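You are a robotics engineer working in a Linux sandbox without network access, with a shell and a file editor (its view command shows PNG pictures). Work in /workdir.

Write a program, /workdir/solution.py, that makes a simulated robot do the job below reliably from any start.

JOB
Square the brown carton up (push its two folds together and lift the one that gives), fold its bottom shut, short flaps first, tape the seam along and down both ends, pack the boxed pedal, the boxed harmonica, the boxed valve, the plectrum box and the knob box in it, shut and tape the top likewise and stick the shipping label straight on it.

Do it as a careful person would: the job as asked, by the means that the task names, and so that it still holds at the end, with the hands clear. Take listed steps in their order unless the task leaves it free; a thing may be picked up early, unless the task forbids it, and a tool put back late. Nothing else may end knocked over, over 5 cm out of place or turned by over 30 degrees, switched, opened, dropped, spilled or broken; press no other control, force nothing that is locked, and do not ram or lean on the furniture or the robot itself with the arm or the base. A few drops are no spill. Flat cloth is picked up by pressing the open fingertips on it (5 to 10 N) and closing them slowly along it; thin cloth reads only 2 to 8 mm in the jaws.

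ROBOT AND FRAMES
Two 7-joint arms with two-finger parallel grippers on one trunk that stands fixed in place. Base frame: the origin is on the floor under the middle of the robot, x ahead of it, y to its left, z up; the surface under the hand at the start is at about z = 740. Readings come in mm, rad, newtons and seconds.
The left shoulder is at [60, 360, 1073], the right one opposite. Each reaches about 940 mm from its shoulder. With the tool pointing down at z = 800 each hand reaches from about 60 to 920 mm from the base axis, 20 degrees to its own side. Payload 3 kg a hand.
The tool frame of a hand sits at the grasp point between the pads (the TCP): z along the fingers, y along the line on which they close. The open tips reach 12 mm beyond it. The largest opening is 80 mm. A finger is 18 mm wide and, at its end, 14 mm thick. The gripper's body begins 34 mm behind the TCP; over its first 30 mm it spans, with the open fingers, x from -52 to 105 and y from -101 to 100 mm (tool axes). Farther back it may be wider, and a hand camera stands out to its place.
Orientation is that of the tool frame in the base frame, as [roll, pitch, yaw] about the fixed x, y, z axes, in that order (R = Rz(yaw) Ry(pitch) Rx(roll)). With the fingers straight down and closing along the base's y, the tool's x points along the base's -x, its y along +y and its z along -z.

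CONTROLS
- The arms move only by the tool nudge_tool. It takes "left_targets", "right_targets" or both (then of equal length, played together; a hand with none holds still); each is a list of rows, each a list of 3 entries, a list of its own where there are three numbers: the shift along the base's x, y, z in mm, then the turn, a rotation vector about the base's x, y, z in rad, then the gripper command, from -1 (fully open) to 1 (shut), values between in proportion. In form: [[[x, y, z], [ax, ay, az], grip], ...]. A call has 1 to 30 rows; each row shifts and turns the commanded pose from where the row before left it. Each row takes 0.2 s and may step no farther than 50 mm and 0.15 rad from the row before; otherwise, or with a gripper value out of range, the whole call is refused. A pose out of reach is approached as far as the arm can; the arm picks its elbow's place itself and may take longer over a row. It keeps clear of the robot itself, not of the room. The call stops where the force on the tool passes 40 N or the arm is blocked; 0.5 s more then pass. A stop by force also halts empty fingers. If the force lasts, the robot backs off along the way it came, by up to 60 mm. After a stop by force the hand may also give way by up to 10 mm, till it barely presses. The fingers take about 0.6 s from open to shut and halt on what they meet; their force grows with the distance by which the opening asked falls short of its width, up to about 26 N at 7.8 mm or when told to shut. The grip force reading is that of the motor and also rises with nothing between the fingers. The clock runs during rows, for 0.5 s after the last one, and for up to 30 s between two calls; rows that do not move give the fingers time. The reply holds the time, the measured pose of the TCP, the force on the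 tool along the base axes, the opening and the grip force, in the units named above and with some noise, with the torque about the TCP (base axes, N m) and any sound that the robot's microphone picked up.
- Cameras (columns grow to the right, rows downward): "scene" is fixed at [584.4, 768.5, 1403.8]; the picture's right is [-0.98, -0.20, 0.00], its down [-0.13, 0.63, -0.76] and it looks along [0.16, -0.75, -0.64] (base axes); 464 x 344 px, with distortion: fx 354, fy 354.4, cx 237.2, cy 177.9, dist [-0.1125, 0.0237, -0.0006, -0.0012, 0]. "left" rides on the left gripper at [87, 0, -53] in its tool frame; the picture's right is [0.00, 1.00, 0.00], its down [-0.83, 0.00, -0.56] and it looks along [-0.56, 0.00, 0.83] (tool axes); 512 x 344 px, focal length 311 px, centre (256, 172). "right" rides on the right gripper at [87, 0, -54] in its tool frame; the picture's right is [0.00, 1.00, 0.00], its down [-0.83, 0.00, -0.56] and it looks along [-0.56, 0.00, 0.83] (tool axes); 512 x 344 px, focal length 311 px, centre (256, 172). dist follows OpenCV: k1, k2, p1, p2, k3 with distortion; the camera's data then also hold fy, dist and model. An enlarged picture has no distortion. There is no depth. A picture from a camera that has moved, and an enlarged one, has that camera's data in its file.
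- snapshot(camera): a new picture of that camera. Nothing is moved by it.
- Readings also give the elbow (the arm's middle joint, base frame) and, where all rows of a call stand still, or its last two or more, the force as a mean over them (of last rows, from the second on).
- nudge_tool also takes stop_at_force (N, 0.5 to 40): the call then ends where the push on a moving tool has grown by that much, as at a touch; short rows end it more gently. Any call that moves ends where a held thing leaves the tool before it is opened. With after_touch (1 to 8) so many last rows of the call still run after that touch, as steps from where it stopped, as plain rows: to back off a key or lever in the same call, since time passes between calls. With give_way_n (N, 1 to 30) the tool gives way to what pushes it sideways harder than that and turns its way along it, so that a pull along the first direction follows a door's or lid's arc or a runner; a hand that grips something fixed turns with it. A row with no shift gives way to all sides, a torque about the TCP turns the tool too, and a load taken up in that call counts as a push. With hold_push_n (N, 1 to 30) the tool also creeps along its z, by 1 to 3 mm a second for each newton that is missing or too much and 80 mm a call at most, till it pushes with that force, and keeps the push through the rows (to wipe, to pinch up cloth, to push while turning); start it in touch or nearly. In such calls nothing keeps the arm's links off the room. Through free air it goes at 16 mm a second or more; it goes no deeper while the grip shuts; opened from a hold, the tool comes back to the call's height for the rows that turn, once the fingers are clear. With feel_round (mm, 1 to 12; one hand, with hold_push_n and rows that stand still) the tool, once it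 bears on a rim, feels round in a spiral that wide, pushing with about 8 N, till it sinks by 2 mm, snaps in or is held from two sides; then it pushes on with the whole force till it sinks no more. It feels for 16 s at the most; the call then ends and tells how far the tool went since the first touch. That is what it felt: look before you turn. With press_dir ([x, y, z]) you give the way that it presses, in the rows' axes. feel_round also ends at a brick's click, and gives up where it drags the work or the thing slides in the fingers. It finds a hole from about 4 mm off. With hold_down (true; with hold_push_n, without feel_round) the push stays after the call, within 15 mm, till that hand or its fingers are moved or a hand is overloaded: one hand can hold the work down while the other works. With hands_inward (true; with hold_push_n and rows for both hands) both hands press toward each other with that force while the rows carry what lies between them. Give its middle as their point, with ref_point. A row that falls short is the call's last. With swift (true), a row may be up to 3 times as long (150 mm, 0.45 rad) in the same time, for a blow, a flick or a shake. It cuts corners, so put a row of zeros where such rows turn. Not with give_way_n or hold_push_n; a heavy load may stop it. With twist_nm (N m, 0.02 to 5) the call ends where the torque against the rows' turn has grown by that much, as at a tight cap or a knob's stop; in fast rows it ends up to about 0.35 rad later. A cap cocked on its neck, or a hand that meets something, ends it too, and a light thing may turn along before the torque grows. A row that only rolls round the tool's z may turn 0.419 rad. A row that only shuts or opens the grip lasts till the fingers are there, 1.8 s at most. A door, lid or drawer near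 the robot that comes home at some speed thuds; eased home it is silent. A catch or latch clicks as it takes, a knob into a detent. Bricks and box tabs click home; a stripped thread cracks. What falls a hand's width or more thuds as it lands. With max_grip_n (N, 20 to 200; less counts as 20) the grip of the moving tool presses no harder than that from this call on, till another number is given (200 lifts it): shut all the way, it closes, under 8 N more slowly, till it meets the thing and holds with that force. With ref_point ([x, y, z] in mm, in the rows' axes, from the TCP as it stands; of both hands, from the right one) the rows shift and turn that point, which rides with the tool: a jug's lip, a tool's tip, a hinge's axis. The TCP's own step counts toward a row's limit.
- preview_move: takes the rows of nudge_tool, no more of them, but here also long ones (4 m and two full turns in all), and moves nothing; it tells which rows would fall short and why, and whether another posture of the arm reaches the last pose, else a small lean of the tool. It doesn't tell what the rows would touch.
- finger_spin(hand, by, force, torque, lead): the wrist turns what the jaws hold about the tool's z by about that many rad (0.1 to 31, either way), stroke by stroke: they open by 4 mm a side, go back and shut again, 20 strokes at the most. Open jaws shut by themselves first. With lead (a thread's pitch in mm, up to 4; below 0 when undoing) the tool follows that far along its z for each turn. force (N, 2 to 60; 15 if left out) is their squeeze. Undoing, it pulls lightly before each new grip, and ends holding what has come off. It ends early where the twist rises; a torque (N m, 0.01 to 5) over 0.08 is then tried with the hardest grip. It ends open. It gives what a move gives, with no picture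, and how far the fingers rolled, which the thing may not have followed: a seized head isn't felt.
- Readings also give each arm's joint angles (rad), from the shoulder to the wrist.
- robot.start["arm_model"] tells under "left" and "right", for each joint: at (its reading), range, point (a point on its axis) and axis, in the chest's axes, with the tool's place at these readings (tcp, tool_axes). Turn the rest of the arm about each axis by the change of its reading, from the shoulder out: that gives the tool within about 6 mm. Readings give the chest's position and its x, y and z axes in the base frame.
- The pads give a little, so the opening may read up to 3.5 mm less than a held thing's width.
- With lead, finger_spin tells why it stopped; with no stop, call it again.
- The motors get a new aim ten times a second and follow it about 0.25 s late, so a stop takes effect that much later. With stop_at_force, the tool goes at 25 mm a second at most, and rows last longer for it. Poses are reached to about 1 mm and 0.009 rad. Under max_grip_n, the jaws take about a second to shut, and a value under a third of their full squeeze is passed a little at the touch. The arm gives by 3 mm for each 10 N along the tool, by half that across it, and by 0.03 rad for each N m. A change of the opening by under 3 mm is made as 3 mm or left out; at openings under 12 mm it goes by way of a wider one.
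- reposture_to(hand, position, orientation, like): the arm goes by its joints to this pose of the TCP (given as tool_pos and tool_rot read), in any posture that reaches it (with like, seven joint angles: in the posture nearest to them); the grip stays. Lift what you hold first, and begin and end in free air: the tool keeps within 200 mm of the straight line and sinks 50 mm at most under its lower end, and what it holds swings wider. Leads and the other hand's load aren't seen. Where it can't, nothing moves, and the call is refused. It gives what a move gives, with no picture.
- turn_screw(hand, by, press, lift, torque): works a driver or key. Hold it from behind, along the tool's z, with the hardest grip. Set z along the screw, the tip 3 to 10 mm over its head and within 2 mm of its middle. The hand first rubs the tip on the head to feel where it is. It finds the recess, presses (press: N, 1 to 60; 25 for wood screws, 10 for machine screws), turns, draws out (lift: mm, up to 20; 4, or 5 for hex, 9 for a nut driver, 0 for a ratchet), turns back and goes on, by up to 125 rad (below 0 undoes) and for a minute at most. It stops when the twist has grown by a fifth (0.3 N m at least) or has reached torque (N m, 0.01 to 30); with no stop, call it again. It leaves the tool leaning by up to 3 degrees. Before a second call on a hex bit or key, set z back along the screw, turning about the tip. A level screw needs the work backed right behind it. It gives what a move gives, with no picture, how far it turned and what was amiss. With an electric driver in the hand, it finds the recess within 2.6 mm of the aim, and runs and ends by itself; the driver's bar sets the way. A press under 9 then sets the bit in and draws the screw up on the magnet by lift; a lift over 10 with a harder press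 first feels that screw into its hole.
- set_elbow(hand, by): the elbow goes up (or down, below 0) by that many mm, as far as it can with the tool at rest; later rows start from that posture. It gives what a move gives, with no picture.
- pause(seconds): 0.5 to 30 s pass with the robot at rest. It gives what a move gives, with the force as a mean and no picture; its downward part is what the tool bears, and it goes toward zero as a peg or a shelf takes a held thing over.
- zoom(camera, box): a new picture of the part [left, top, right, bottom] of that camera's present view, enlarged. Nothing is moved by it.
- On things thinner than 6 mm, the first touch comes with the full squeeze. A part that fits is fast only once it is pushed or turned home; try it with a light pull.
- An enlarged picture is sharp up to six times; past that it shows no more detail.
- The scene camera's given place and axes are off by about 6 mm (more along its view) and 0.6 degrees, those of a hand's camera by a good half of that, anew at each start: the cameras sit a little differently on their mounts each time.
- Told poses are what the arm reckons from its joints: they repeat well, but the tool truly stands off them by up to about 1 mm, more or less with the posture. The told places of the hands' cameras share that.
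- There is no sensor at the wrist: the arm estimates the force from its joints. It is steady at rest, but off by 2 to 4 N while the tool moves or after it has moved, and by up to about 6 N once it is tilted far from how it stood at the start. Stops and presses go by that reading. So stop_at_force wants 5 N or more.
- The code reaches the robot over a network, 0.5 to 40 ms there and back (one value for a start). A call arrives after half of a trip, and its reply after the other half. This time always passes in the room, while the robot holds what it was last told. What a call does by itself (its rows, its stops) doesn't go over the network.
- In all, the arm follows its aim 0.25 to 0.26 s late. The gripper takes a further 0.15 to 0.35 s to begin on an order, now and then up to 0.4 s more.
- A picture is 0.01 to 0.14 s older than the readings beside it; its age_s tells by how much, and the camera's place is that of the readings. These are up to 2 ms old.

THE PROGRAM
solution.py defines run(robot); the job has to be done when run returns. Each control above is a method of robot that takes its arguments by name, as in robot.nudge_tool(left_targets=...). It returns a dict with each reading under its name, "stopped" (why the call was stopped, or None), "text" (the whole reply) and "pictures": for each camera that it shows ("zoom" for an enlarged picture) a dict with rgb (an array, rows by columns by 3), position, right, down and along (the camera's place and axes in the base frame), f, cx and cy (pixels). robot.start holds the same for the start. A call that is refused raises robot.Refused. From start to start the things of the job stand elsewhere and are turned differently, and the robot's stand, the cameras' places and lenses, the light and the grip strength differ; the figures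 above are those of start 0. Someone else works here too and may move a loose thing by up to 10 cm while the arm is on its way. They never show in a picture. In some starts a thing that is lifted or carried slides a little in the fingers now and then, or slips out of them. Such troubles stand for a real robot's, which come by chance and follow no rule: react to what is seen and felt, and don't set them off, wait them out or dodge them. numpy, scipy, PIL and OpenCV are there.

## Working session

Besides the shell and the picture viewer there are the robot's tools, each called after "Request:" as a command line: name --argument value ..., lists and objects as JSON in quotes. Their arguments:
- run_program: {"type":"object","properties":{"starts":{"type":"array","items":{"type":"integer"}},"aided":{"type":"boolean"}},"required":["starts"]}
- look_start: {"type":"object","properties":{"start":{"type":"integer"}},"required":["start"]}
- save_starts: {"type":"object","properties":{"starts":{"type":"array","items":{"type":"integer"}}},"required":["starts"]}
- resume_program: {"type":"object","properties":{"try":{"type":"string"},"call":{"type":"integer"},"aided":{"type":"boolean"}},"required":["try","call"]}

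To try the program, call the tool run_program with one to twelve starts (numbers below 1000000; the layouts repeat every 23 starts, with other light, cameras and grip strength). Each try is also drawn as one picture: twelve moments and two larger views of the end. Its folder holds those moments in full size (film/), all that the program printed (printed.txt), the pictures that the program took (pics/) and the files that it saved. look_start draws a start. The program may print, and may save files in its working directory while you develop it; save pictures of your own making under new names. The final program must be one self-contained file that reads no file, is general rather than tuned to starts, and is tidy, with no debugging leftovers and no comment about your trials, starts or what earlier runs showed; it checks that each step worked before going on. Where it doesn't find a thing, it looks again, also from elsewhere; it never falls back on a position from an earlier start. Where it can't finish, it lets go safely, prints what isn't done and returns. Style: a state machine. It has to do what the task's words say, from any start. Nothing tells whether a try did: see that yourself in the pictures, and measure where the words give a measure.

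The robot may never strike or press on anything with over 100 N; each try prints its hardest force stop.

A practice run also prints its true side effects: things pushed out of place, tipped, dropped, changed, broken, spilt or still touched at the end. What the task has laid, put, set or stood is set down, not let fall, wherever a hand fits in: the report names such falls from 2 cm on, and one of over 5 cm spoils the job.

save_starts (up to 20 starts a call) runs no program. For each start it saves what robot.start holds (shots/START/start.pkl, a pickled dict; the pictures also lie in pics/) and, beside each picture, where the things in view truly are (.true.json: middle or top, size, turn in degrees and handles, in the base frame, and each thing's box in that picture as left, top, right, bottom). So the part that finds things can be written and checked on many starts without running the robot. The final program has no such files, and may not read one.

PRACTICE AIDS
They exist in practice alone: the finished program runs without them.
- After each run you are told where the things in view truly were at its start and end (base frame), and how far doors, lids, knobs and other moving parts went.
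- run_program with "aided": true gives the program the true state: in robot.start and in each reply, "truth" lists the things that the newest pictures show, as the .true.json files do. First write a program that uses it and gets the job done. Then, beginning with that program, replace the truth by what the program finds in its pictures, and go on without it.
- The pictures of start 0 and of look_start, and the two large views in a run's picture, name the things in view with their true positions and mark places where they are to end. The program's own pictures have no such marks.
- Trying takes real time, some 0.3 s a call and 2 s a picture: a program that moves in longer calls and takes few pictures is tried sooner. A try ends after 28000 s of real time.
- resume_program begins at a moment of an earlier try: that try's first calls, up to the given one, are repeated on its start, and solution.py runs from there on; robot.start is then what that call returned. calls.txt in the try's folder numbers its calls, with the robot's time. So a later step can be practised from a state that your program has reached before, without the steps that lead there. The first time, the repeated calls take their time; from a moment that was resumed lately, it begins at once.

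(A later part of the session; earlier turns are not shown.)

View /workdir/tmp/a.png

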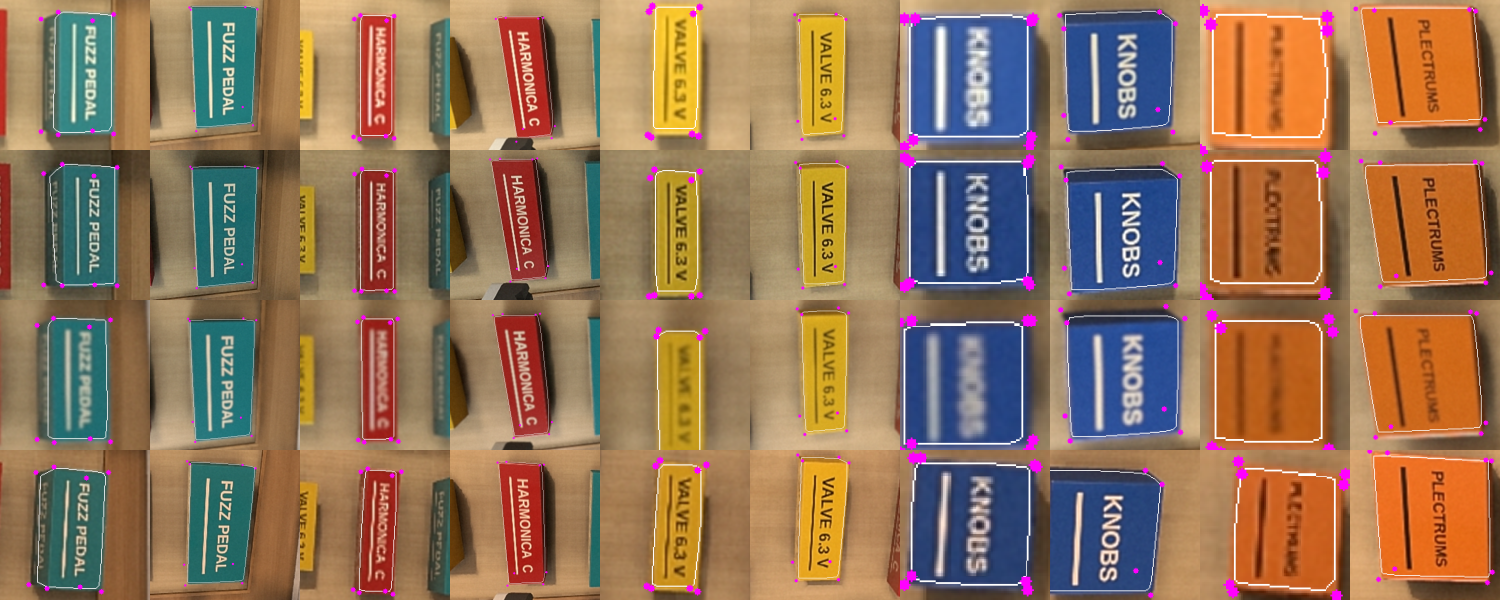

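```bash
cd /workdir; ls; ls src dev; wc -l src/* dev/*.py
```

```text
__pycache__
dev
pics
runs
shots
solution.py
src
start0
tmp
dev:
ana.py
e1.py
e10.py
e11.py
e12.py
e13.py
e14.py
e15.py
e16.py
e17.py
e18.py
e19.py
e2.py
e20.py
e21.py
e22.py
e23.py
e24.py
e25.py
e26.py
e27.py
e28.py
e29.py
e3.py
e30.py
e31.py
e4.py
e5.py
e6.py
e7.py
e8.py
e8b.py
e9.py
fake.py
kin.py
layouts.pkl
lib0.py
lib1.py
lib2.py
lib3.py
m.sh
mk.sh
mont.py
pk.py
strip.py
tail.py
vis.py

src:
p1_geometry.py
p2_vision.py
p3_arms.py
p4_things.py
    69 src/p1_geometry.py
   117 src/p2_vision.py
   156 src/p3_arms.py
   419 src/p4_things.py
    27 dev/ana.py
    14 dev/e1.py
    27 dev/e10.py
    23 dev/e11.py
    19 dev/e12.py
    22 dev/e13.py
    14 dev/e14.py
    30 dev/e15.py
    22 dev/e16.py
    14 dev/e17.py
    11 dev/e18.py
     8 dev/e19.py
    11 dev/e2.py
    10 dev/e20.py
    15 dev/e21.py
     8 dev/e22.py
    19 dev/e23.py
    13 dev/e24.py
     8 dev/e25.py
    10 dev/e26.py
    18 dev/e27.py
     9 dev/e28.py
    19 dev/e29.py
    27 dev/e3.py
    23 dev/e30.py
    24 dev/e31.py
     7 dev/e4.py
    25 dev/e5.py
    26 dev/e6.py
    23 dev/e7.py
    32 dev/e8.py
    26 dev/e8b.py
    31 dev/e9.py
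    50 dev/fake.py
    65 dev/kin.py
    85 dev/lib0.py
   111 dev/lib1.py
    36 dev/lib2.py
   179 dev/lib3.py
    11 dev/mont.py
     8 dev/pk.py
    12 dev/strip.py
     6 dev/tail.py
    28 dev/vis.py
  1967 total
```

```bash
cd /workdir; cat src/p1_geometry.py src/p2_vision.py src/p3_arms.py
```

```text
"""Erect, tape, pack and label a carton with two arms.

Lengths are in mm and angles in degrees, in the robot's base frame, unless a name says otherwise.
"""
import functools
import itertools
import math
from collections import Counter
from dataclasses import dataclass, replace

import cv2
import numpy as np
from scipy.optimize import least_squares
from scipy.spatial.transform import Rotation


class Setback(Exception):
    """A step did not have the effect that it should have had."""


class Dropped(Setback):
    """The thing in the hand has slipped out of it."""


# ---------------------------------------------------------------------------- geometry

X, Y, Z = np.eye(3)
DOWN = np.diag([-1.0, 1.0, -1.0])       # tool pointing down, its camera toward the robot
SIDE = {"left": 1, "right": -1}
TABLE = 740.0


def vec(*values):
    return np.array(values, float)


def unit(v):
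    return v / np.linalg.norm(v, axis=-1, keepdims=True)


def sind(angle):
    return math.sin(math.radians(angle))


def cosd(angle):
    return math.cos(math.radians(angle))


def rot(axis, angle):
    return Rotation.from_rotvec(unit(axis) * math.radians(angle)).as_matrix()


def frame(z, x):
    """The orientation with this z axis whose x axis comes nearest to x."""
    z = unit(z)
    y = unit(np.cross(z, x))
    return np.column_stack([np.cross(y, z), y, z])


def wrapped(angle, period):
    """The angle modulo period, centred on zero."""
    return (angle + period / 2) % period - period / 2


def placed(points, pose):
    """Points given in a thing's own frame, with the thing at pose (x, y, yaw)."""
    return points @ rot(Z, pose[2]).T + vec(pose[0], pose[1], 0)


# ---------------------------------------------------------------------------- pictures

class View:
    """A hand camera's picture. mount corrects the camera's told place (mm) and axes (degrees)."""

    def __init__(self, picture, mount):
        self.picture = picture
        self.remount(mount)
        self.log = np.log(picture["rgb"].astype(np.float32) + 10)
        red, green, blue = cv2.split(self.log)
        self.channels = cv2.merge([(red + green + blue) / 3, 2 * (red - green), 2 * (green - blue)])
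        self.clear = np.zeros(red.shape, np.float32)       # what the open fingers leave free
        self.clear[3:-3, 3:-3] = 1
        self.clear[int(picture["cy"]) + 90:, np.abs(np.arange(red.shape[1]) - picture["cx"]) > 108] = 0
        self.slopes = {}

    def remount(self, mount):
        told = np.array([self.picture[axis] for axis in ("right", "down", "along")])
        self.eye = self.picture["position"] + mount[:3] @ told
        self.axes = Rotation.from_rotvec(mount[3:], degrees=True).as_matrix() @ told
        self.centre = vec(self.picture["cx"], self.picture["cy"]) - 0.5

    def project(self, points):
        ahead = (points - self.eye) @ self.axes.T
        return ahead[..., :2] / np.maximum(ahead[..., 2:], 1) * self.picture["f"] + self.centre

    def on_level(self, pixels, z):
        """Where the rays through these pixels meet the height z."""
        rays = (pixels - self.centre) / self.picture["f"] @ self.axes[:2] + self.axes[2]
        return self.eye + rays * (z - self.eye[2]) / rays[..., 2:]

    def sample(self, image, pixels):
        flat = pixels.reshape(-1, 2).astype(np.float32)
        grid = np.pad(flat, ((0, -len(flat) % 256), (0, 0))).reshape(-1, 256, 2)
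        values = cv2.remap(image, grid, None, cv2.INTER_LINEAR).reshape(grid.size // 2, -1)
        return values[:len(flat)].reshape(pixels.shape[:-1] + image.shape[2:])

    def shows(self, pixels):
        return self.sample(self.clear, pixels) > 0.9

    def contrast(self, strokes, blur, samples=8):
        """How strong an edge runs along each stroke (a pair of pixels)."""
        if blur not in self.slopes:
            smooth = cv2.GaussianBlur(self.channels, (0, 0), blur)
            self.slopes[blur] = [slope * self.clear[..., None] * blur for slope in np.gradient(smooth, axis=(1, 0))]
        start, end = strokes[..., :1, :], strokes[..., 1:, :]
        pixels = start + (end - start) * ((np.arange(samples) + 0.5) / samples)[:, None]
        across = normals(strokes)
        step = sum(self.sample(slope, pixels).mean(-2) * across[..., i:i + 1]
                   for i, slope in enumerate(self.slopes[blur]))
        return np.linalg.norm(step, axis=-1)


def normals(strokes):
    along = strokes[..., 1, :] - strokes[..., 0, :]
    return unit(np.stack([-along[..., 1], along[..., 0]], -1) + 1e-9)


def cut_up(edges, length):
    """Edges (pairs of points) cut into pieces of about this length."""
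    pieces = []
    for start, end in edges:
        marks = np.linspace(start, end, max(1, round(math.dist(start, end) / length)) + 1)
        pieces += zip(marks, marks[1:])
    return np.array(pieces).reshape(-1, 2, 3)


def search(view, pieces, guess, reach, turn, step=3.0, tries=6):
    """Score and pose (x, y, yaw), within reach and turn of the guess, at which the pieces lie best on edges."""
    radius = np.linalg.norm(pieces[..., :2], axis=-1).max()
    scale = view.picture["f"] / np.linalg.norm(placed(pieces.mean((0, 1)), guess) - view.eye)
    blur = round(max(1.0, 0.5 * step * scale), 1)
    offsets = np.arange(-round(reach / step), round(reach / step) + 1) * step
    shifts = np.array([(guess[0] + x, guess[1] + y, 0) for x in offsets for y in offsets])
    found = []
    for yaw in guess[2] + np.linspace(-turn, turn, 2 * math.ceil(math.radians(turn) * radius / step / 1.4) + 1):
        strokes = view.project(placed(pieces, (0, 0, yaw)) + shifts[:, None, None])
        scores = np.log(view.contrast(strokes, blur, 3 if step > 3 else 6) + 0.008).mean(-1)
        for _ in range(2):
            best = scores.argmax()
            found.append((scores[best], vec(*shifts[best, :2], yaw)))
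            scores[np.linalg.norm(shifts - shifts[best], axis=1) < 3 * step] = -np.inf
    found.sort(key=lambda entry: -entry[0])
    if step <= 1.5:
        return found[0]
    finer = math.degrees(1.5 * step / radius)
    return max((search(view, pieces, pose, step, finer, step / 2, 1) for _, pose in found[:tries]),
               key=lambda entry: entry[0])


def adjust(views, strokes_at, start, spread, reaches=(3, 2, 1.5)):
    """Fit parameters so that strokes_at(parameters), one array for each view, lie on the pictures' edges.

    spread is how far each parameter may be expected to be from start. Returns the parameters and the
    share of the strokes that found an edge.
    """
    values = start
    for reach in reaches:
        shifts = np.linspace(-reach, reach, int(8 * reach) + 1)
        strokes = strokes_at(values)
        strength = np.hstack([view.contrast(own + shifts[:, None, None, None] * normals(own)[:, None], 0.9)
                              for view, own in zip(views, strokes)])
        shown = np.hstack([view.shows(own).all(-1) for view, own in zip(views, strokes)])
        peak = strength.argmax(0)
        found = shown & (peak > 0) & (peak < len(shifts) - 1) & (strength.max(0) > 0.012)
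        across = normals(np.vstack(strokes))
        edge = np.vstack(strokes).mean(1) + shifts[peak, None] * across
        weight = found * np.sqrt(np.minimum(strength.max(0) / 0.06, 1))

        def misses(trial):
            return ((np.vstack(strokes_at(trial)).mean(1) - edge) * across).sum(1)

        values = least_squares(lambda trial: np.r_[weight * misses(trial), 0.3 * (trial - start) / spread],
                               values, loss="soft_l1", f_scale=0.4, x_scale=spread).x
    return values, (found & (np.abs(misses(values)) < 1)).sum() / max(shown.sum(), len(shown) / 2)


# ---------------------------------------------------------------------------- arms

@dataclass(frozen=True)
class Aim:
    """A place, an orientation and an opening for a hand; None leaves it as it is."""
    at: np.ndarray = None
    axes: np.ndarray = None
    opening: float = None

    def moved(self, shift):
        return replace(self, at=self.at + shift)

    def backed(self, distance):
        return self.moved(-distance * self.axes[:, 2])


def shoulder(hand):
    return vec(60, 360 * SIDE[hand], 1073)


def in_reach(hand, aim):
    flange = shoulder(hand) - aim.backed(207).at
    along = flange @ aim.axes[:, 2]
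    return math.hypot(along, math.sqrt(flange @ flange - along ** 2) - 88) < 692


def leaned(hand, aim):
    """The aim, with the wrist leaned toward the shoulder as far as is needed to reach it."""
    axis = np.cross(aim.at - shoulder(hand), Z)
    for angle in range(40):
        trial = replace(aim, axes=rot(axis, angle) @ aim.axes)
        if in_reach(hand, trial):
            break
    return trial


def turning(hand, start, end, count):
    """Orientations from start to end, going round the way that the wrist can."""
    def swing_and_twist(axes):
        axis = np.cross(-Z, axes[:, 2])
        swing = unit(axis + 1e-12) * math.atan2(np.linalg.norm(axis), -axes[2, 2])
        rest = Rotation.from_rotvec(-swing).as_matrix() @ axes @ DOWN
        middle = -1.45 * SIDE[hand]
        return np.r_[swing, middle + wrapped(math.atan2(rest[1, 0], rest[0, 0]) - middle, 2 * math.pi)]

    path = np.linspace(swing_and_twist(start), swing_and_twist(end), count + 1)
    return Rotation.from_rotvec(path[:, :3]) * Rotation.from_rotvec(np.outer(path[:, 3], Z))


def both(aim_for):
    """A stage for both hands from a function of the hand and its side."""
    return {hand: aim_for(hand, side) for hand, side in SIDE.items()}


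class Arms:
    """Moves the hands through aims and keeps track of what they were last told."""

    def __init__(self, robot):
        self.robot = robot
        self.reply = robot.start
        self.aim = {hand: self.pose(hand) for hand in SIDE}
        self.heard = ""

    def pose(self, hand):
        axes = Rotation.from_euler("xyz", self.reply[hand + "_tool_rot"]).as_matrix()
        return Aim(vec(*self.reply[hand + "_tool_pos"]), axes, self.reply[hand + "_opening"])

    def force(self, hand):
        return vec(*self.reply[hand + "_force"])

    def resync(self, hand):
        self.aim[hand] = replace(self.pose(hand), opening=self.aim[hand].opening)

    def rows(self, stages, step, turn):
        """The rows of nudge_tool that lead through the stages, by hand."""
        rows = {hand: [] for stage in stages for hand in stage}
        for stage in stages:
            legs, count = {}, 1
            for hand in rows:
                start = self.aim[hand]
                asked = {name: value for name, value in vars(stage.get(hand, start)).items() if value is not None}
                self.aim[hand] = end = replace(start, **asked)
                legs[hand] = start, end
                path = turning(hand, start.axes, end.axes, 12)
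                swing = 12.2 * math.degrees((path[1:] * path[:-1].inv()).magnitude().max())
                count = max(count, math.ceil(math.dist(start.at, end.at) / step), math.ceil(swing / turn))
            for hand, (start, end) in legs.items():
                path = turning(hand, start.axes, end.axes, count)
                grip = float(np.clip(1 - end.opening / 40, -1, 1))
                rows[hand] += [[((end.at - start.at) / count).tolist(), spin.tolist(), grip]
                               for spin in (path[1:] * path[:-1].inv()).as_rotvec()]
        return rows

    def go(self, *stages, step=45, turn=8, wait=0, strict=True, **options):
        """Go through the stages ({hand: Aim}), step mm and turn degrees a row, then stand for wait rows.

        Returns whether a touch that was asked for ended the move.
        """
        rows = self.rows(list(stages) + [{}] * wait, step, turn)
        for first in range(0, max(map(len, rows.values())), 30):
            targets = {hand + "_targets": own[first:first + 30] for hand, own in rows.items()}
            self.reply = self.robot.nudge_tool(**targets, **options)
            self.heard += "".join(line for line in self.reply["text"].splitlines() if "heard" in line)
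            stopped = self.reply["stopped"] or ""
            short = [hand for hand in rows if math.dist(self.pose(hand).at, self.aim[hand].at)
                     > 6 + 0.8 * np.linalg.norm(self.force(hand))]
            if stopped:
                break
        touched = "as was asked" in stopped
        for hand in rows:
            if stopped or hand in short or "hold_push_n" in options:
                self.resync(hand)
        if strict and "left the tool" in stopped:
            raise Dropped(stopped)
        if strict and not touched and (stopped or short and "hold_push_n" not in options):
            raise Setback(stopped or f"the {short[0]} hand did not get to its aim")
        return touched

    def move(self, hand, *aims, **options):
        return self.go(*({hand: aim} for aim in aims), **options)

    def shift(self, hand, by, **options):
        return self.move(hand, self.aim[hand].moved(by), **options)

    def grip(self, hand, opening):
        """Open or shut the fingers; returns the opening that they came to."""
        self.move(hand, Aim(opening=opening), wait=5)
        return self.pose(hand).opening

    def pause(self, seconds):
        self.reply = self.robot.pause(seconds=seconds)

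    def hold_down(self, hand, force, **options):
        self.move(hand, Aim(), wait=5, hold_push_n=force, hold_down=True, **options)

    def lift_off(self, hand, height=45):
        self.shift(hand, height * Z, step=10, strict=False)
        self.resync(hand)

    def park(self, *hands):
        """Raise the hands, bring them to their own sides, and give the arms their usual posture."""
        def raised(aim):
            return aim.moved(max(0, 1000 - aim.at[2]) * Z)

        rest = both(lambda hand, side: Aim(vec(500, 360 * side, 1080), DOWN, 80))
        away = [hand for hand in hands or SIDE if math.dist(self.aim[hand].at, rest[hand].at) > 1]
        if away:
            self.go({hand: raised(self.aim[hand]) for hand in away}, {hand: rest[hand] for hand in away}, strict=False)
        usual = vec(0, -0.33, 0, 2.4, 0, 1.07, 0)
        for hand in away:
            if np.abs(self.reply[hand + "_joint angles"] - usual).max() > 0.45:
                self.reply = self.robot.reposture_to(hand=hand, position=rest[hand].at.tolist(),
                                                     orientation=[math.pi, 0, math.pi], like=usual.tolist())
                self.resync(hand)
```

```bash
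cd /workdir; cat src/p4_things.py
```

```text
# ---------------------------------------------------------------------------- the things of the job

def rectangle(half_x, half_y, z, length):
    corners = [(half_x, half_y, z), (-half_x, half_y, z), (-half_x, -half_y, z), (half_x, -half_y, z)]
    return cut_up(zip(corners, corners[1:] + corners[:1]), length)


def circle(x, y, z, radius, count):
    points = [(x + radius * cosd(angle), y + radius * sind(angle), z) for angle in np.linspace(0, 360, count + 1)]
    return np.array(list(zip(points, points[1:])))


def flat_outline(length):
    """Edges and slots of the flat carton about its middle; its folds lie to the left and right."""
    def point(x, y):
        return x, y, np.interp(y, (35, 185), (752.5, 747.3))

    edges = [(point(-47, 185.3), point(47, 185.3)), (point(-50, -185.7), point(50, -185.7))]
    for sign in (1, -1):
        for hinge, tip, right, left in ((50.5, 126.7, -182.4, 32.8), (47, 122.8, 37.2, 182)):
            edges.append((point(sign * tip, right), point(sign * tip, left)))
            edges += [(point(sign * (hinge + 4), y), point(sign * (tip - 2), y)) for y in (right, left)]
    return cut_up(edges, length)


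# The tape gun lies on its side; its frame has the roll's hub in the origin and the roller ahead.
GUN_OUTLINE = np.vstack([circle(0, 0, 794, 36.5, 16), circle(0, 0, 794, 54.8, 20),
                         cut_up([((-182, y, 781), (-70, y, 781)) for y in (-16, -37.5)], 20),
                         [((-187.5, -20, 781), (-187.5, -34, 781))]])
GUN_GRIP = vec(-77, -26.7, 770)
GUN_SLANT = 17.4                        # of the fingers on the handle, so that its tail rests on the hand
ROLLER = vec(-175.5, -33.3, 55.7)       # middle of the gun's roller, in the frame of the tool that holds it
LABEL_LEVEL = 815.0
CORNERS = np.array(list(itertools.product((-0.5, 0.5), repeat=3)))

# Logarithms of red / green and green / blue, less those of the carton.
COLOURS = {"card": (0.03, 0.05), "pale": (-0.2, -0.28), "red": (0.72, -0.19), "teal": (-0.72, -0.3),
           "yellow": (-0.03, 0.85), "orange": (0.36, 0.6), "blue": (-0.52, -0.78)}


@dataclass(frozen=True)
class Goods:
    name: str
    size: tuple
    colour: str


GOODS = PEDAL, HARMONICA, VALVE, KNOBS, PLECTRUMS = (
    Goods("boxed pedal", (100, 50, 36), "teal"), Goods("boxed harmonica", (105, 30, 22), "red"),
    Goods("boxed valve", (72, 26, 26), "yellow"), Goods("knob box", (42, 40, 24), "blue"),
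    Goods("plectrum box", (42, 36, 20), "orange"))


@dataclass(frozen=True)
class Block:
    centre: np.ndarray
    axes: np.ndarray
    size: tuple

    def corners(self):
        return self.centre + CORNERS * self.size @ self.axes.T

    def pieces(self):
        return self.centre + block_outline(self.size) @ self.axes.T

    def top(self):
        return self.corners()[:, 2].max()

    def hides(self, points, eye):
        start, ray = (points - self.centre) @ self.axes, (eye - points) @ self.axes + 1e-9
        half = vec(*self.size) / 2 - 0.3
        enter, leave = np.sort([(-half - start) / ray, (half - start) / ray], axis=0)
        return np.maximum(enter.max(1), 0) < np.minimum(leave.min(1), 1)


@functools.cache
def block_outline(size):
    edges = [(a * size, b * size) for a, b in itertools.combinations(CORNERS, 2) if np.sum(a != b) == 1]
    return cut_up([(a + (b - a) * 0.04, b + (a - b) * 0.04) for a, b in edges if math.dist(a, b) > 10], max(size) / 4)


def in_sight(pieces, blocks, eye):
    return ~np.any([block.hides(pieces.mean(1), eye) for block in blocks], axis=0)


@dataclass(frozen=True)
class Carton:
    """The opened carton. Its stance is "lying" (open toward the robot), "bottom up" or "upright".

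    flaps are the angles of the near, far, left and right upper flap: 0 upright, 90 shut, below 0 spread.
    skew is what the corners lack of a right angle.
    """
    x: float
    y: float
    yaw: float
    stance: str
    flaps: tuple = (0, 0, 0, 0)
    skew: float = 0

    @property
    def near(self):
        return rot(Z, self.yaw) @ -X

    @property
    def left(self):
        return rot(Z, self.yaw) @ Y

    @property
    def rim(self):
        return TABLE + (103 if self.stance == "upright" else 177)

    def point(self, near, left, up):
        """A point given from the middle of the rim."""
        return vec(self.x, self.y, self.rim + up) + near * self.near + left * self.left

    def on_flap(self, outward, angle, radius, proud):
        """The point radius from the hinge of the flap on the outward side and proud of its middle plane."""
        half, height = (111.75, -4) if abs(outward @ self.near) > 0.7 else (76.7, 0)
        return (self.point(0, 0, height) + outward * (half - radius * sind(angle) + proud * cosd(angle))
                + Z * (radius * cosd(angle) + proud * sind(angle)))

    def blocks(self):
        """The four upper flaps, the walls and the lower flaps."""
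        axes, middle = rot(Z, self.yaw), self.point(0, 0, -50.5)
        if self.stance == "lying":
            axes, middle[2] = axes @ np.column_stack([-Y, Z, -X]), TABLE + 1.75 + 76.75 * cosd(self.skew)
        across, up = axes @ vec(sind(self.skew), cosd(self.skew), 0), axes[:, 2]
        sides = [(sign * 111.75 * axes[:, 0], across, 150, 47) for sign in (-1, 1)]
        sides += [(sign * 76.75 * across, axes[:, 0], 220, 50.5) for sign in (1, -1)]
        upper, walls, lower = [], [], []
        for (offset, along, width, half), angle in zip(sides, self.flaps):
            outward = unit(offset - along * (offset @ along))
            walls.append(Block(middle + offset, np.column_stack([along, up, outward]), (width, 2 * half, 3.5)))
            for flaps, end, fold in ((upper, up, angle), (lower, -up, 90 if self.stance == "upright" else 0)):
                away = end * cosd(fold) - outward * sind(fold)
                flaps.append(Block(middle + offset + half * end + 38.3 * away,
                                   np.column_stack([along, away, np.cross(along, away)]), (width - 6, 75, 3.5)))
        return upper + walls + lower


# ---------------------------------------------------------------------------- finding them

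def camera_aim(hand, target, distance, tilt, bearing, turn):
    """The aim that puts the camera at distance from target, tilted from above toward bearing.

    A bearing of 0 is the robot's side and 90 its left; turn is that of the hand about the vertical.
    """
    mounted = np.column_stack([Y, vec(-0.826, 0, -0.5636), vec(-0.5636, 0, 0.826)])
    homeward = unit((shoulder(hand) - target) * vec(1, 1, 0))
    for give in np.arange(0, 1.5, 0.03):
        back = unit(vec(-cosd(bearing) * sind(tilt), sind(bearing) * sind(tilt), cosd(tilt)) + give * homeward)
        camera = frame(-back, x=np.cross(rot(Z, turn) @ X, -back))
        axes = Rotation.from_matrix(camera @ mounted.T).as_matrix()
        aim = Aim(target + distance * back - axes @ vec(87, 0, -53.5), axes, 80)
        if in_reach(hand, aim):
            break
    return aim


def hull_of(pixels):
    return cv2.convexHull(pixels.astype(np.float32))


def overlap(hull, pixels):
    """Shared area of a hull and that of the pixels, as a share of the area that they cover."""
    other = hull_of(pixels)
    shared = cv2.intersectConvexConvex(hull, other)[0]
    return shared / (cv2.contourArea(hull) + cv2.contourArea(other) - shared)


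class Eyes:
    """Finds the things of the job with the hands' cameras."""

    def __init__(self, arms):
        self.arms = arms
        self.mount = {hand: np.zeros(6) for hand in SIDE}
        self.brown = {}

    def snap(self, hand):
        self.arms.move(hand, Aim(), wait=2)
        return View(self.arms.robot.snapshot(camera=hand)["pictures"][hand], self.mount[hand])

    def look(self, hand, target, distance, tilt, bearing, turn):
        aim, now = camera_aim(hand, target, distance, tilt, bearing, turn), self.arms.aim[hand]
        rise = aim.at[2] - now.at[2]
        corner = Aim(now.at + rise * Z) if rise > 0 else aim.moved(-rise * Z)
        self.arms.move(hand, *([corner] if min(aim.at[2], now.at[2]) < 1030 else []), aim)
        return self.snap(hand)

    def fit(self, views, pieces, pose):
        """Pose (x, y, yaw) and support of an outline that lies about at pose."""
        return adjust(views, lambda trial: [view.project(placed(pieces, trial)) for view in views], pose, vec(4, 4, 2))

    def patches(self, hand, view, colour):
        """Hulls of the patches of one colour."""
        tint = cv2.GaussianBlur(view.channels, (0, 0), 0.8)[..., 1:] / 2 - self.brown[hand]
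        nearest = np.linalg.norm(tint[:, :, None] - vec(*COLOURS.values()), axis=-1).argmin(-1)
        mask = ((nearest == list(COLOURS).index(colour)) & (view.channels[..., 0] > 3.2)).astype(np.uint8)
        mask = cv2.morphologyEx(mask, cv2.MORPH_OPEN, np.ones((2, 2), np.uint8), anchor=(0, 0)) & mask
        count, labels = cv2.connectedComponents(cv2.dilate(mask, np.ones((3, 3), np.uint8)))
        found = [np.argwhere((labels == label) & (mask > 0))[:, ::-1] for label in range(1, count)]
        return [hull_of(pixels) for pixels in found if len(pixels) > 60]

    def flat(self, guess):
        """Pose of the flat carton, looked for around the guess and then to either side of it."""
        for aside in (0, 150, -150):
            view = self.look("left", vec(guess[0], guess[1] + aside, TABLE), 470, 8, 0, -180)
            _, pose = search(view, flat_outline(70), vec(guess[0], guess[1] + aside, 0), 140, 35, 5, 12)
            pose, support = self.fit([view], flat_outline(35), pose)
            if support > 0.5:
                return pose, view
        raise Setback("the flat carton is not to be seen")

    def calibrate(self, hand, flat):
        """Learn how a camera sits, and how it sees brown, from three sides of the flat carton."""
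        side, middle, pieces = SIDE[hand], vec(flat[0], flat[1], 750), flat_outline(35)
        self.mount[hand] = np.zeros(6)
        views = [self.look(hand, middle - 25 * X, 380, 0, 0, -180 * side),
                 self.look(hand, middle, 420, 25, 70 * side, -90 * side),
                 self.look(hand, middle, 380, 32, 0, 0)]
        corners, seen = rectangle(110, 170, 750, 400)[:, 0], []
        for view in views:
            pose = search(view, pieces, flat, 15, 2)[1]

            def strokes(mount):
                view.remount(mount)
                return [view.project(placed(pieces, pose))]

            mount, support = adjust([view], strokes, np.zeros(6), vec(4, 4, 6, 0.4, 0.4, 0.4), (4, 3, 2, 1.5))
            if support < 0.6:
                raise Setback(f"the {hand} camera does not see the flat carton where it was")
            view.remount(mount)
            seen.append(view.project(placed(corners, pose)))

        def misses(values):
            for view in views:
                view.remount(values[3:])
            pixels = [view.project(placed(corners, values[:3])) for view in views]
            return np.r_[np.ravel(np.subtract(pixels, seen)), values[3:6] / 4, values[6:] / 0.25]

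        values = least_squares(misses, np.r_[flat, np.zeros(6)]).x
        if np.abs(misses(values)).max() > 4:
            raise Setback("the flat carton moved between two pictures")
        self.mount[hand] = values[3:]
        spots = placed(vec(*itertools.product(range(-40, 41, 5), range(-120, 121, 5), [750])), flat)
        self.brown[hand] = np.median(views[0].sample(views[0].channels, views[0].project(spots)), axis=0)[1:] / 2
        return values[:3]

    def table_edge(self, view, flat):
        """How far ahead the table's front edge is."""
        view.remount(self.mount["left"])
        line = cut_up([((0, -160, TABLE), (0, 160, TABLE))], 30)
        x, y, yaw = search(view, line, vec(flat[0] - 200, flat[1], 0), 90, 4, 4)[1]
        return x - (flat[1] - y) * math.tan(math.radians(yaw))

    def board(self, flat):
        """Pose of the board with the goods, to the left of the flat carton."""
        outline = np.vstack([rectangle(155, 85, 749, 50), rectangle(151, 81, 749, 50)])
        for bearing in (0, 90, -60):
            guess = vec(flat[0] + 25, flat[1] + 320, 0)
            view = self.look("left", vec(*guess[:2], TABLE), 430, 14, bearing, -90)
            pose, support = self.fit([view], outline, search(view, outline, guess, 110, 20, 4, 12)[1])
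            if support > 0.4:
                return pose
        raise Setback("the goods board is not to be seen")

    def gun(self, guess):
        """Pose of the tape gun, which has to lie on its side."""
        for aside, distance in ((0, 330), (0, 480), (180, 480), (-120, 480)):
            view = self.look("right", vec(guess[0] - 40, guess[1] + aside, 780), distance, 12, 0, 90)
            for hull in self.patches("right", view, "red"):
                spots = view.on_level(hull[:, 0], 794)[:, :2].astype(np.float32)
                (x, y), radius = cv2.minEnclosingCircle(spots)
                if 28 < radius < 48 and cv2.contourArea(spots) > 2.2 * radius ** 2:
                    pose, support = self.fit([view], GUN_OUTLINE, search(view, GUN_OUTLINE, vec(x, y, 0), 6, 180)[1])
                    if support > 0.6:
                        return vec(pose[0], pose[1], wrapped(pose[2], 360))
        raise Setback("the tape gun is not to be seen lying on the table")

    def label(self, guess, distance):
        """Pose of the label on its feeder; its free end points back along its x."""
        outline = rectangle(57, 38, LABEL_LEVEL, 25)
        for further, bearing in ((0, 40), (100, 0), (200, 80)):
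            view = self.look("right", vec(*guess[:2], LABEL_LEVEL), distance + further, 18, bearing, 90)
            rough = search(view, outline, vec(guess[0], guess[1], 0), 140, 50, 4, 12)[1]
            pose, support = self.fit([view], outline, rough)
            if support > 0.6:
                return pose
        raise Setback("the label is not to be seen on its feeder")

    def carton(self, guess):
        """The opened carton, with the angles of its flaps and corners."""
        middle = vec(guess.x, guess.y, 830 if guess.stance == "lying" else guess.rim - 20)
        for distance, bearing, reach, turn in ((380, 40, 21, 6), (450, 10, 120, 30), (450, 70, 120, 90)):
            views = [self.look("left", middle, distance, 10, 90, -90),
                     self.look("left", middle, distance, 45, bearing, -bearing)]
            carton, support = fit_carton(views, guess, reach, turn)
            if support > 0.5:
                return carton
        raise Setback("the carton is not to be seen as it should stand")

    def goods(self, item, places):
        """The block that an item fills; it is looked for at each of the places in turn."""
        for place, tilt in itertools.chain(zip(places, itertools.repeat(18)), zip(places, itertools.repeat(50))):
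            first = self.look("left", place, 330, tilt, 0, -90)
            for hull in self.likely(first, item, place):
                spot = first.on_level(hull[:, 0].mean(0), place[2])
                second = self.look("left", spot, 230 if spot[2] < 775 else 260, 18, 90, -90)
                for other in self.likely(second, item, spot):
                    block = fit_goods([first, second], [hull, other], item, spot)
                    if block:
                        return block
        raise Setback(f"the {item.name} is not to be seen")

    def likely(self, view, item, place):
        """Up to two patches that have an item's colour and about its size, the nearest to the place first."""
        found = []
        for hull in self.patches("left", view, item.colour):
            spots = view.on_level(hull[:, 0], place[2]).astype(np.float32)
            if 0.3 < cv2.contourArea(spots[:, :2].copy()) / (item.size[0] * item.size[1]) < 3.5:
                found.append((math.dist(spots.mean(0), place), hull))
        return [hull for _, hull in sorted(found, key=lambda entry: entry[0])[:2]]

    def tape_cover(self, carton):
        """The shares of the seam, and of the way down the near and the far end, that show tape."""
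        def share(view, spots):
            blue = view.sample(cv2.blur(view.channels[..., 2], (3, 3)) / 2, view.project(
                spots[:, None] + vec(-55, -12, 12, 55)[:, None] * carton.left))
            return float(np.mean(blue[:, 1:3].min(1) - blue[:, ::3].mean(1) > 0.12))

        above = self.look("left", carton.point(40, 0, 0), 330, 40, 0, 0)
        beyond = self.look("left", carton.point(-113, 0, -25), 260, 62, 125, -125)
        return (share(above, np.linspace(carton.point(-108, 0, 2), carton.point(108, 0, 2), 36)),
                share(above, np.linspace(carton.point(113.5, 0, -6), carton.point(113.5, 0, -50), 12)),
                share(beyond, np.linspace(carton.point(-113.5, 0, -6), carton.point(-113.5, 0, -50), 12)))


def fit_carton(views, guess, reach, turn):
    """The carton as two pictures show it, and the support for that."""
    def visible(view, carton, parts=slice(None)):
        blocks = carton.blocks()
        pieces = np.vstack([block.pieces() for block in blocks[parts]])
        return pieces, in_sight(pieces, blocks, view.eye)

    def evidence(carton, parts=slice(None)):
        total = 0
        for view in views:
            pieces, sight = visible(view, carton, parts)
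            strokes = view.project(pieces)
            sight &= view.shows(strokes).all(-1)
            total += np.log((view.contrast(strokes, 1.2) + 0.008) / 0.03)[sight].sum()
        return total

    def with_flap(carton, index, angle):
        return replace(carton, flaps=carton.flaps[:index] + (angle,) + carton.flaps[index + 1:])

    def slid(carton, view, reach, turn):
        pieces, sight = visible(view, carton)
        pieces = placed(pieces[sight] - vec(carton.x, carton.y, 0), (0, 0, -carton.yaw))
        x, y, yaw = search(view, pieces[::1 if reach < 30 else 2], vec(carton.x, carton.y, carton.yaw), reach, turn,
                           3 if reach < 30 else 6)[1]
        return replace(carton, x=x, y=y, yaw=yaw)

    def bent(carton):
        if carton.stance == "lying":
            return max((replace(carton, skew=skew) for skew in range(-12, 40, 2)), key=evidence)
        for index in (2, 3, 0, 1):
            carton = max((with_flap(carton, index, angle) for angle in np.arange(-75, 100, 2.5)),
                         key=lambda trial: evidence(trial, slice(index, index + 1)))
        return carton

    carton = max((bent(slid(guess, view, reach, turn)) for view in views), key=evidence)
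    carton = bent(slid(carton, views[0], 6, 2))
    sights = [visible(view, carton)[1] for view in views]

    def carton_at(values):
        return Carton(*values[:3], carton.stance, tuple(values[3:7]), values[7])

    def strokes(values):
        pieces = np.vstack([block.pieces() for block in carton_at(values).blocks()])
        return [view.project(pieces[sight]) for view, sight in zip(views, sights)]

    values, support = adjust(views, strokes, vec(carton.x, carton.y, carton.yaw, *carton.flaps, carton.skew),
                             vec(3, 3, 1, 3, 3, 3, 3, 2), (2, 1.5))
    return carton_at(values), support


def fit_goods(views, hulls, item, place):
    """The block that a patch in each of two pictures shows, or None where the two disagree."""
    ways = vec(*((cosd(angle), sind(angle)) for angle in range(0, 360, 10))).T
    extents = [(hull[:, 0] @ ways).max(0) for hull in hulls]
    spots = views[-1].on_level(hulls[-1][:, 0], place[2])[:, :2].astype(np.float32)
    (x, y), sides, yaw = cv2.minAreaRect(spots)
    yaw += 90 * (sides[0] < sides[1])

    def block_at(values, size):
        return Block(values[:3], Rotation.from_euler("xyz", values[3:], degrees=True).as_matrix(), size)

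    def misses(values, size):
        corners = block_at(values, size).corners()
        return np.r_[np.ravel([(view.project(corners) @ ways).max(0) for view in views]) - np.ravel(extents),
                     values[3:5]]

    long, wide, high = item.size
    fit, size = min(((least_squares(misses, vec(x, y, place[2], 0, 0, yaw + aside), args=(size,), loss="soft_l1"), size)
                     for size in ((long, wide, high), (long, high, wide), (wide, high, long)) for aside in (0, 90)),
                    key=lambda entry: entry[0].cost)
    if np.median(np.abs(fit.fun)) > 2.5:
        return None
    block = block_at(fit.x, size)
    sights = [in_sight(block.pieces(), [block], view.eye) for view in views]

    def strokes(values):
        return [view.project(block_at(values, size).pieces()[sight]) for view, sight in zip(views, sights)]

    values, support = adjust(views, strokes, fit.x, vec(2, 2, 2, 0.3, 0.3, 2), (3, 2))
    return block_at(values, size) if support > 0.4 else None
```

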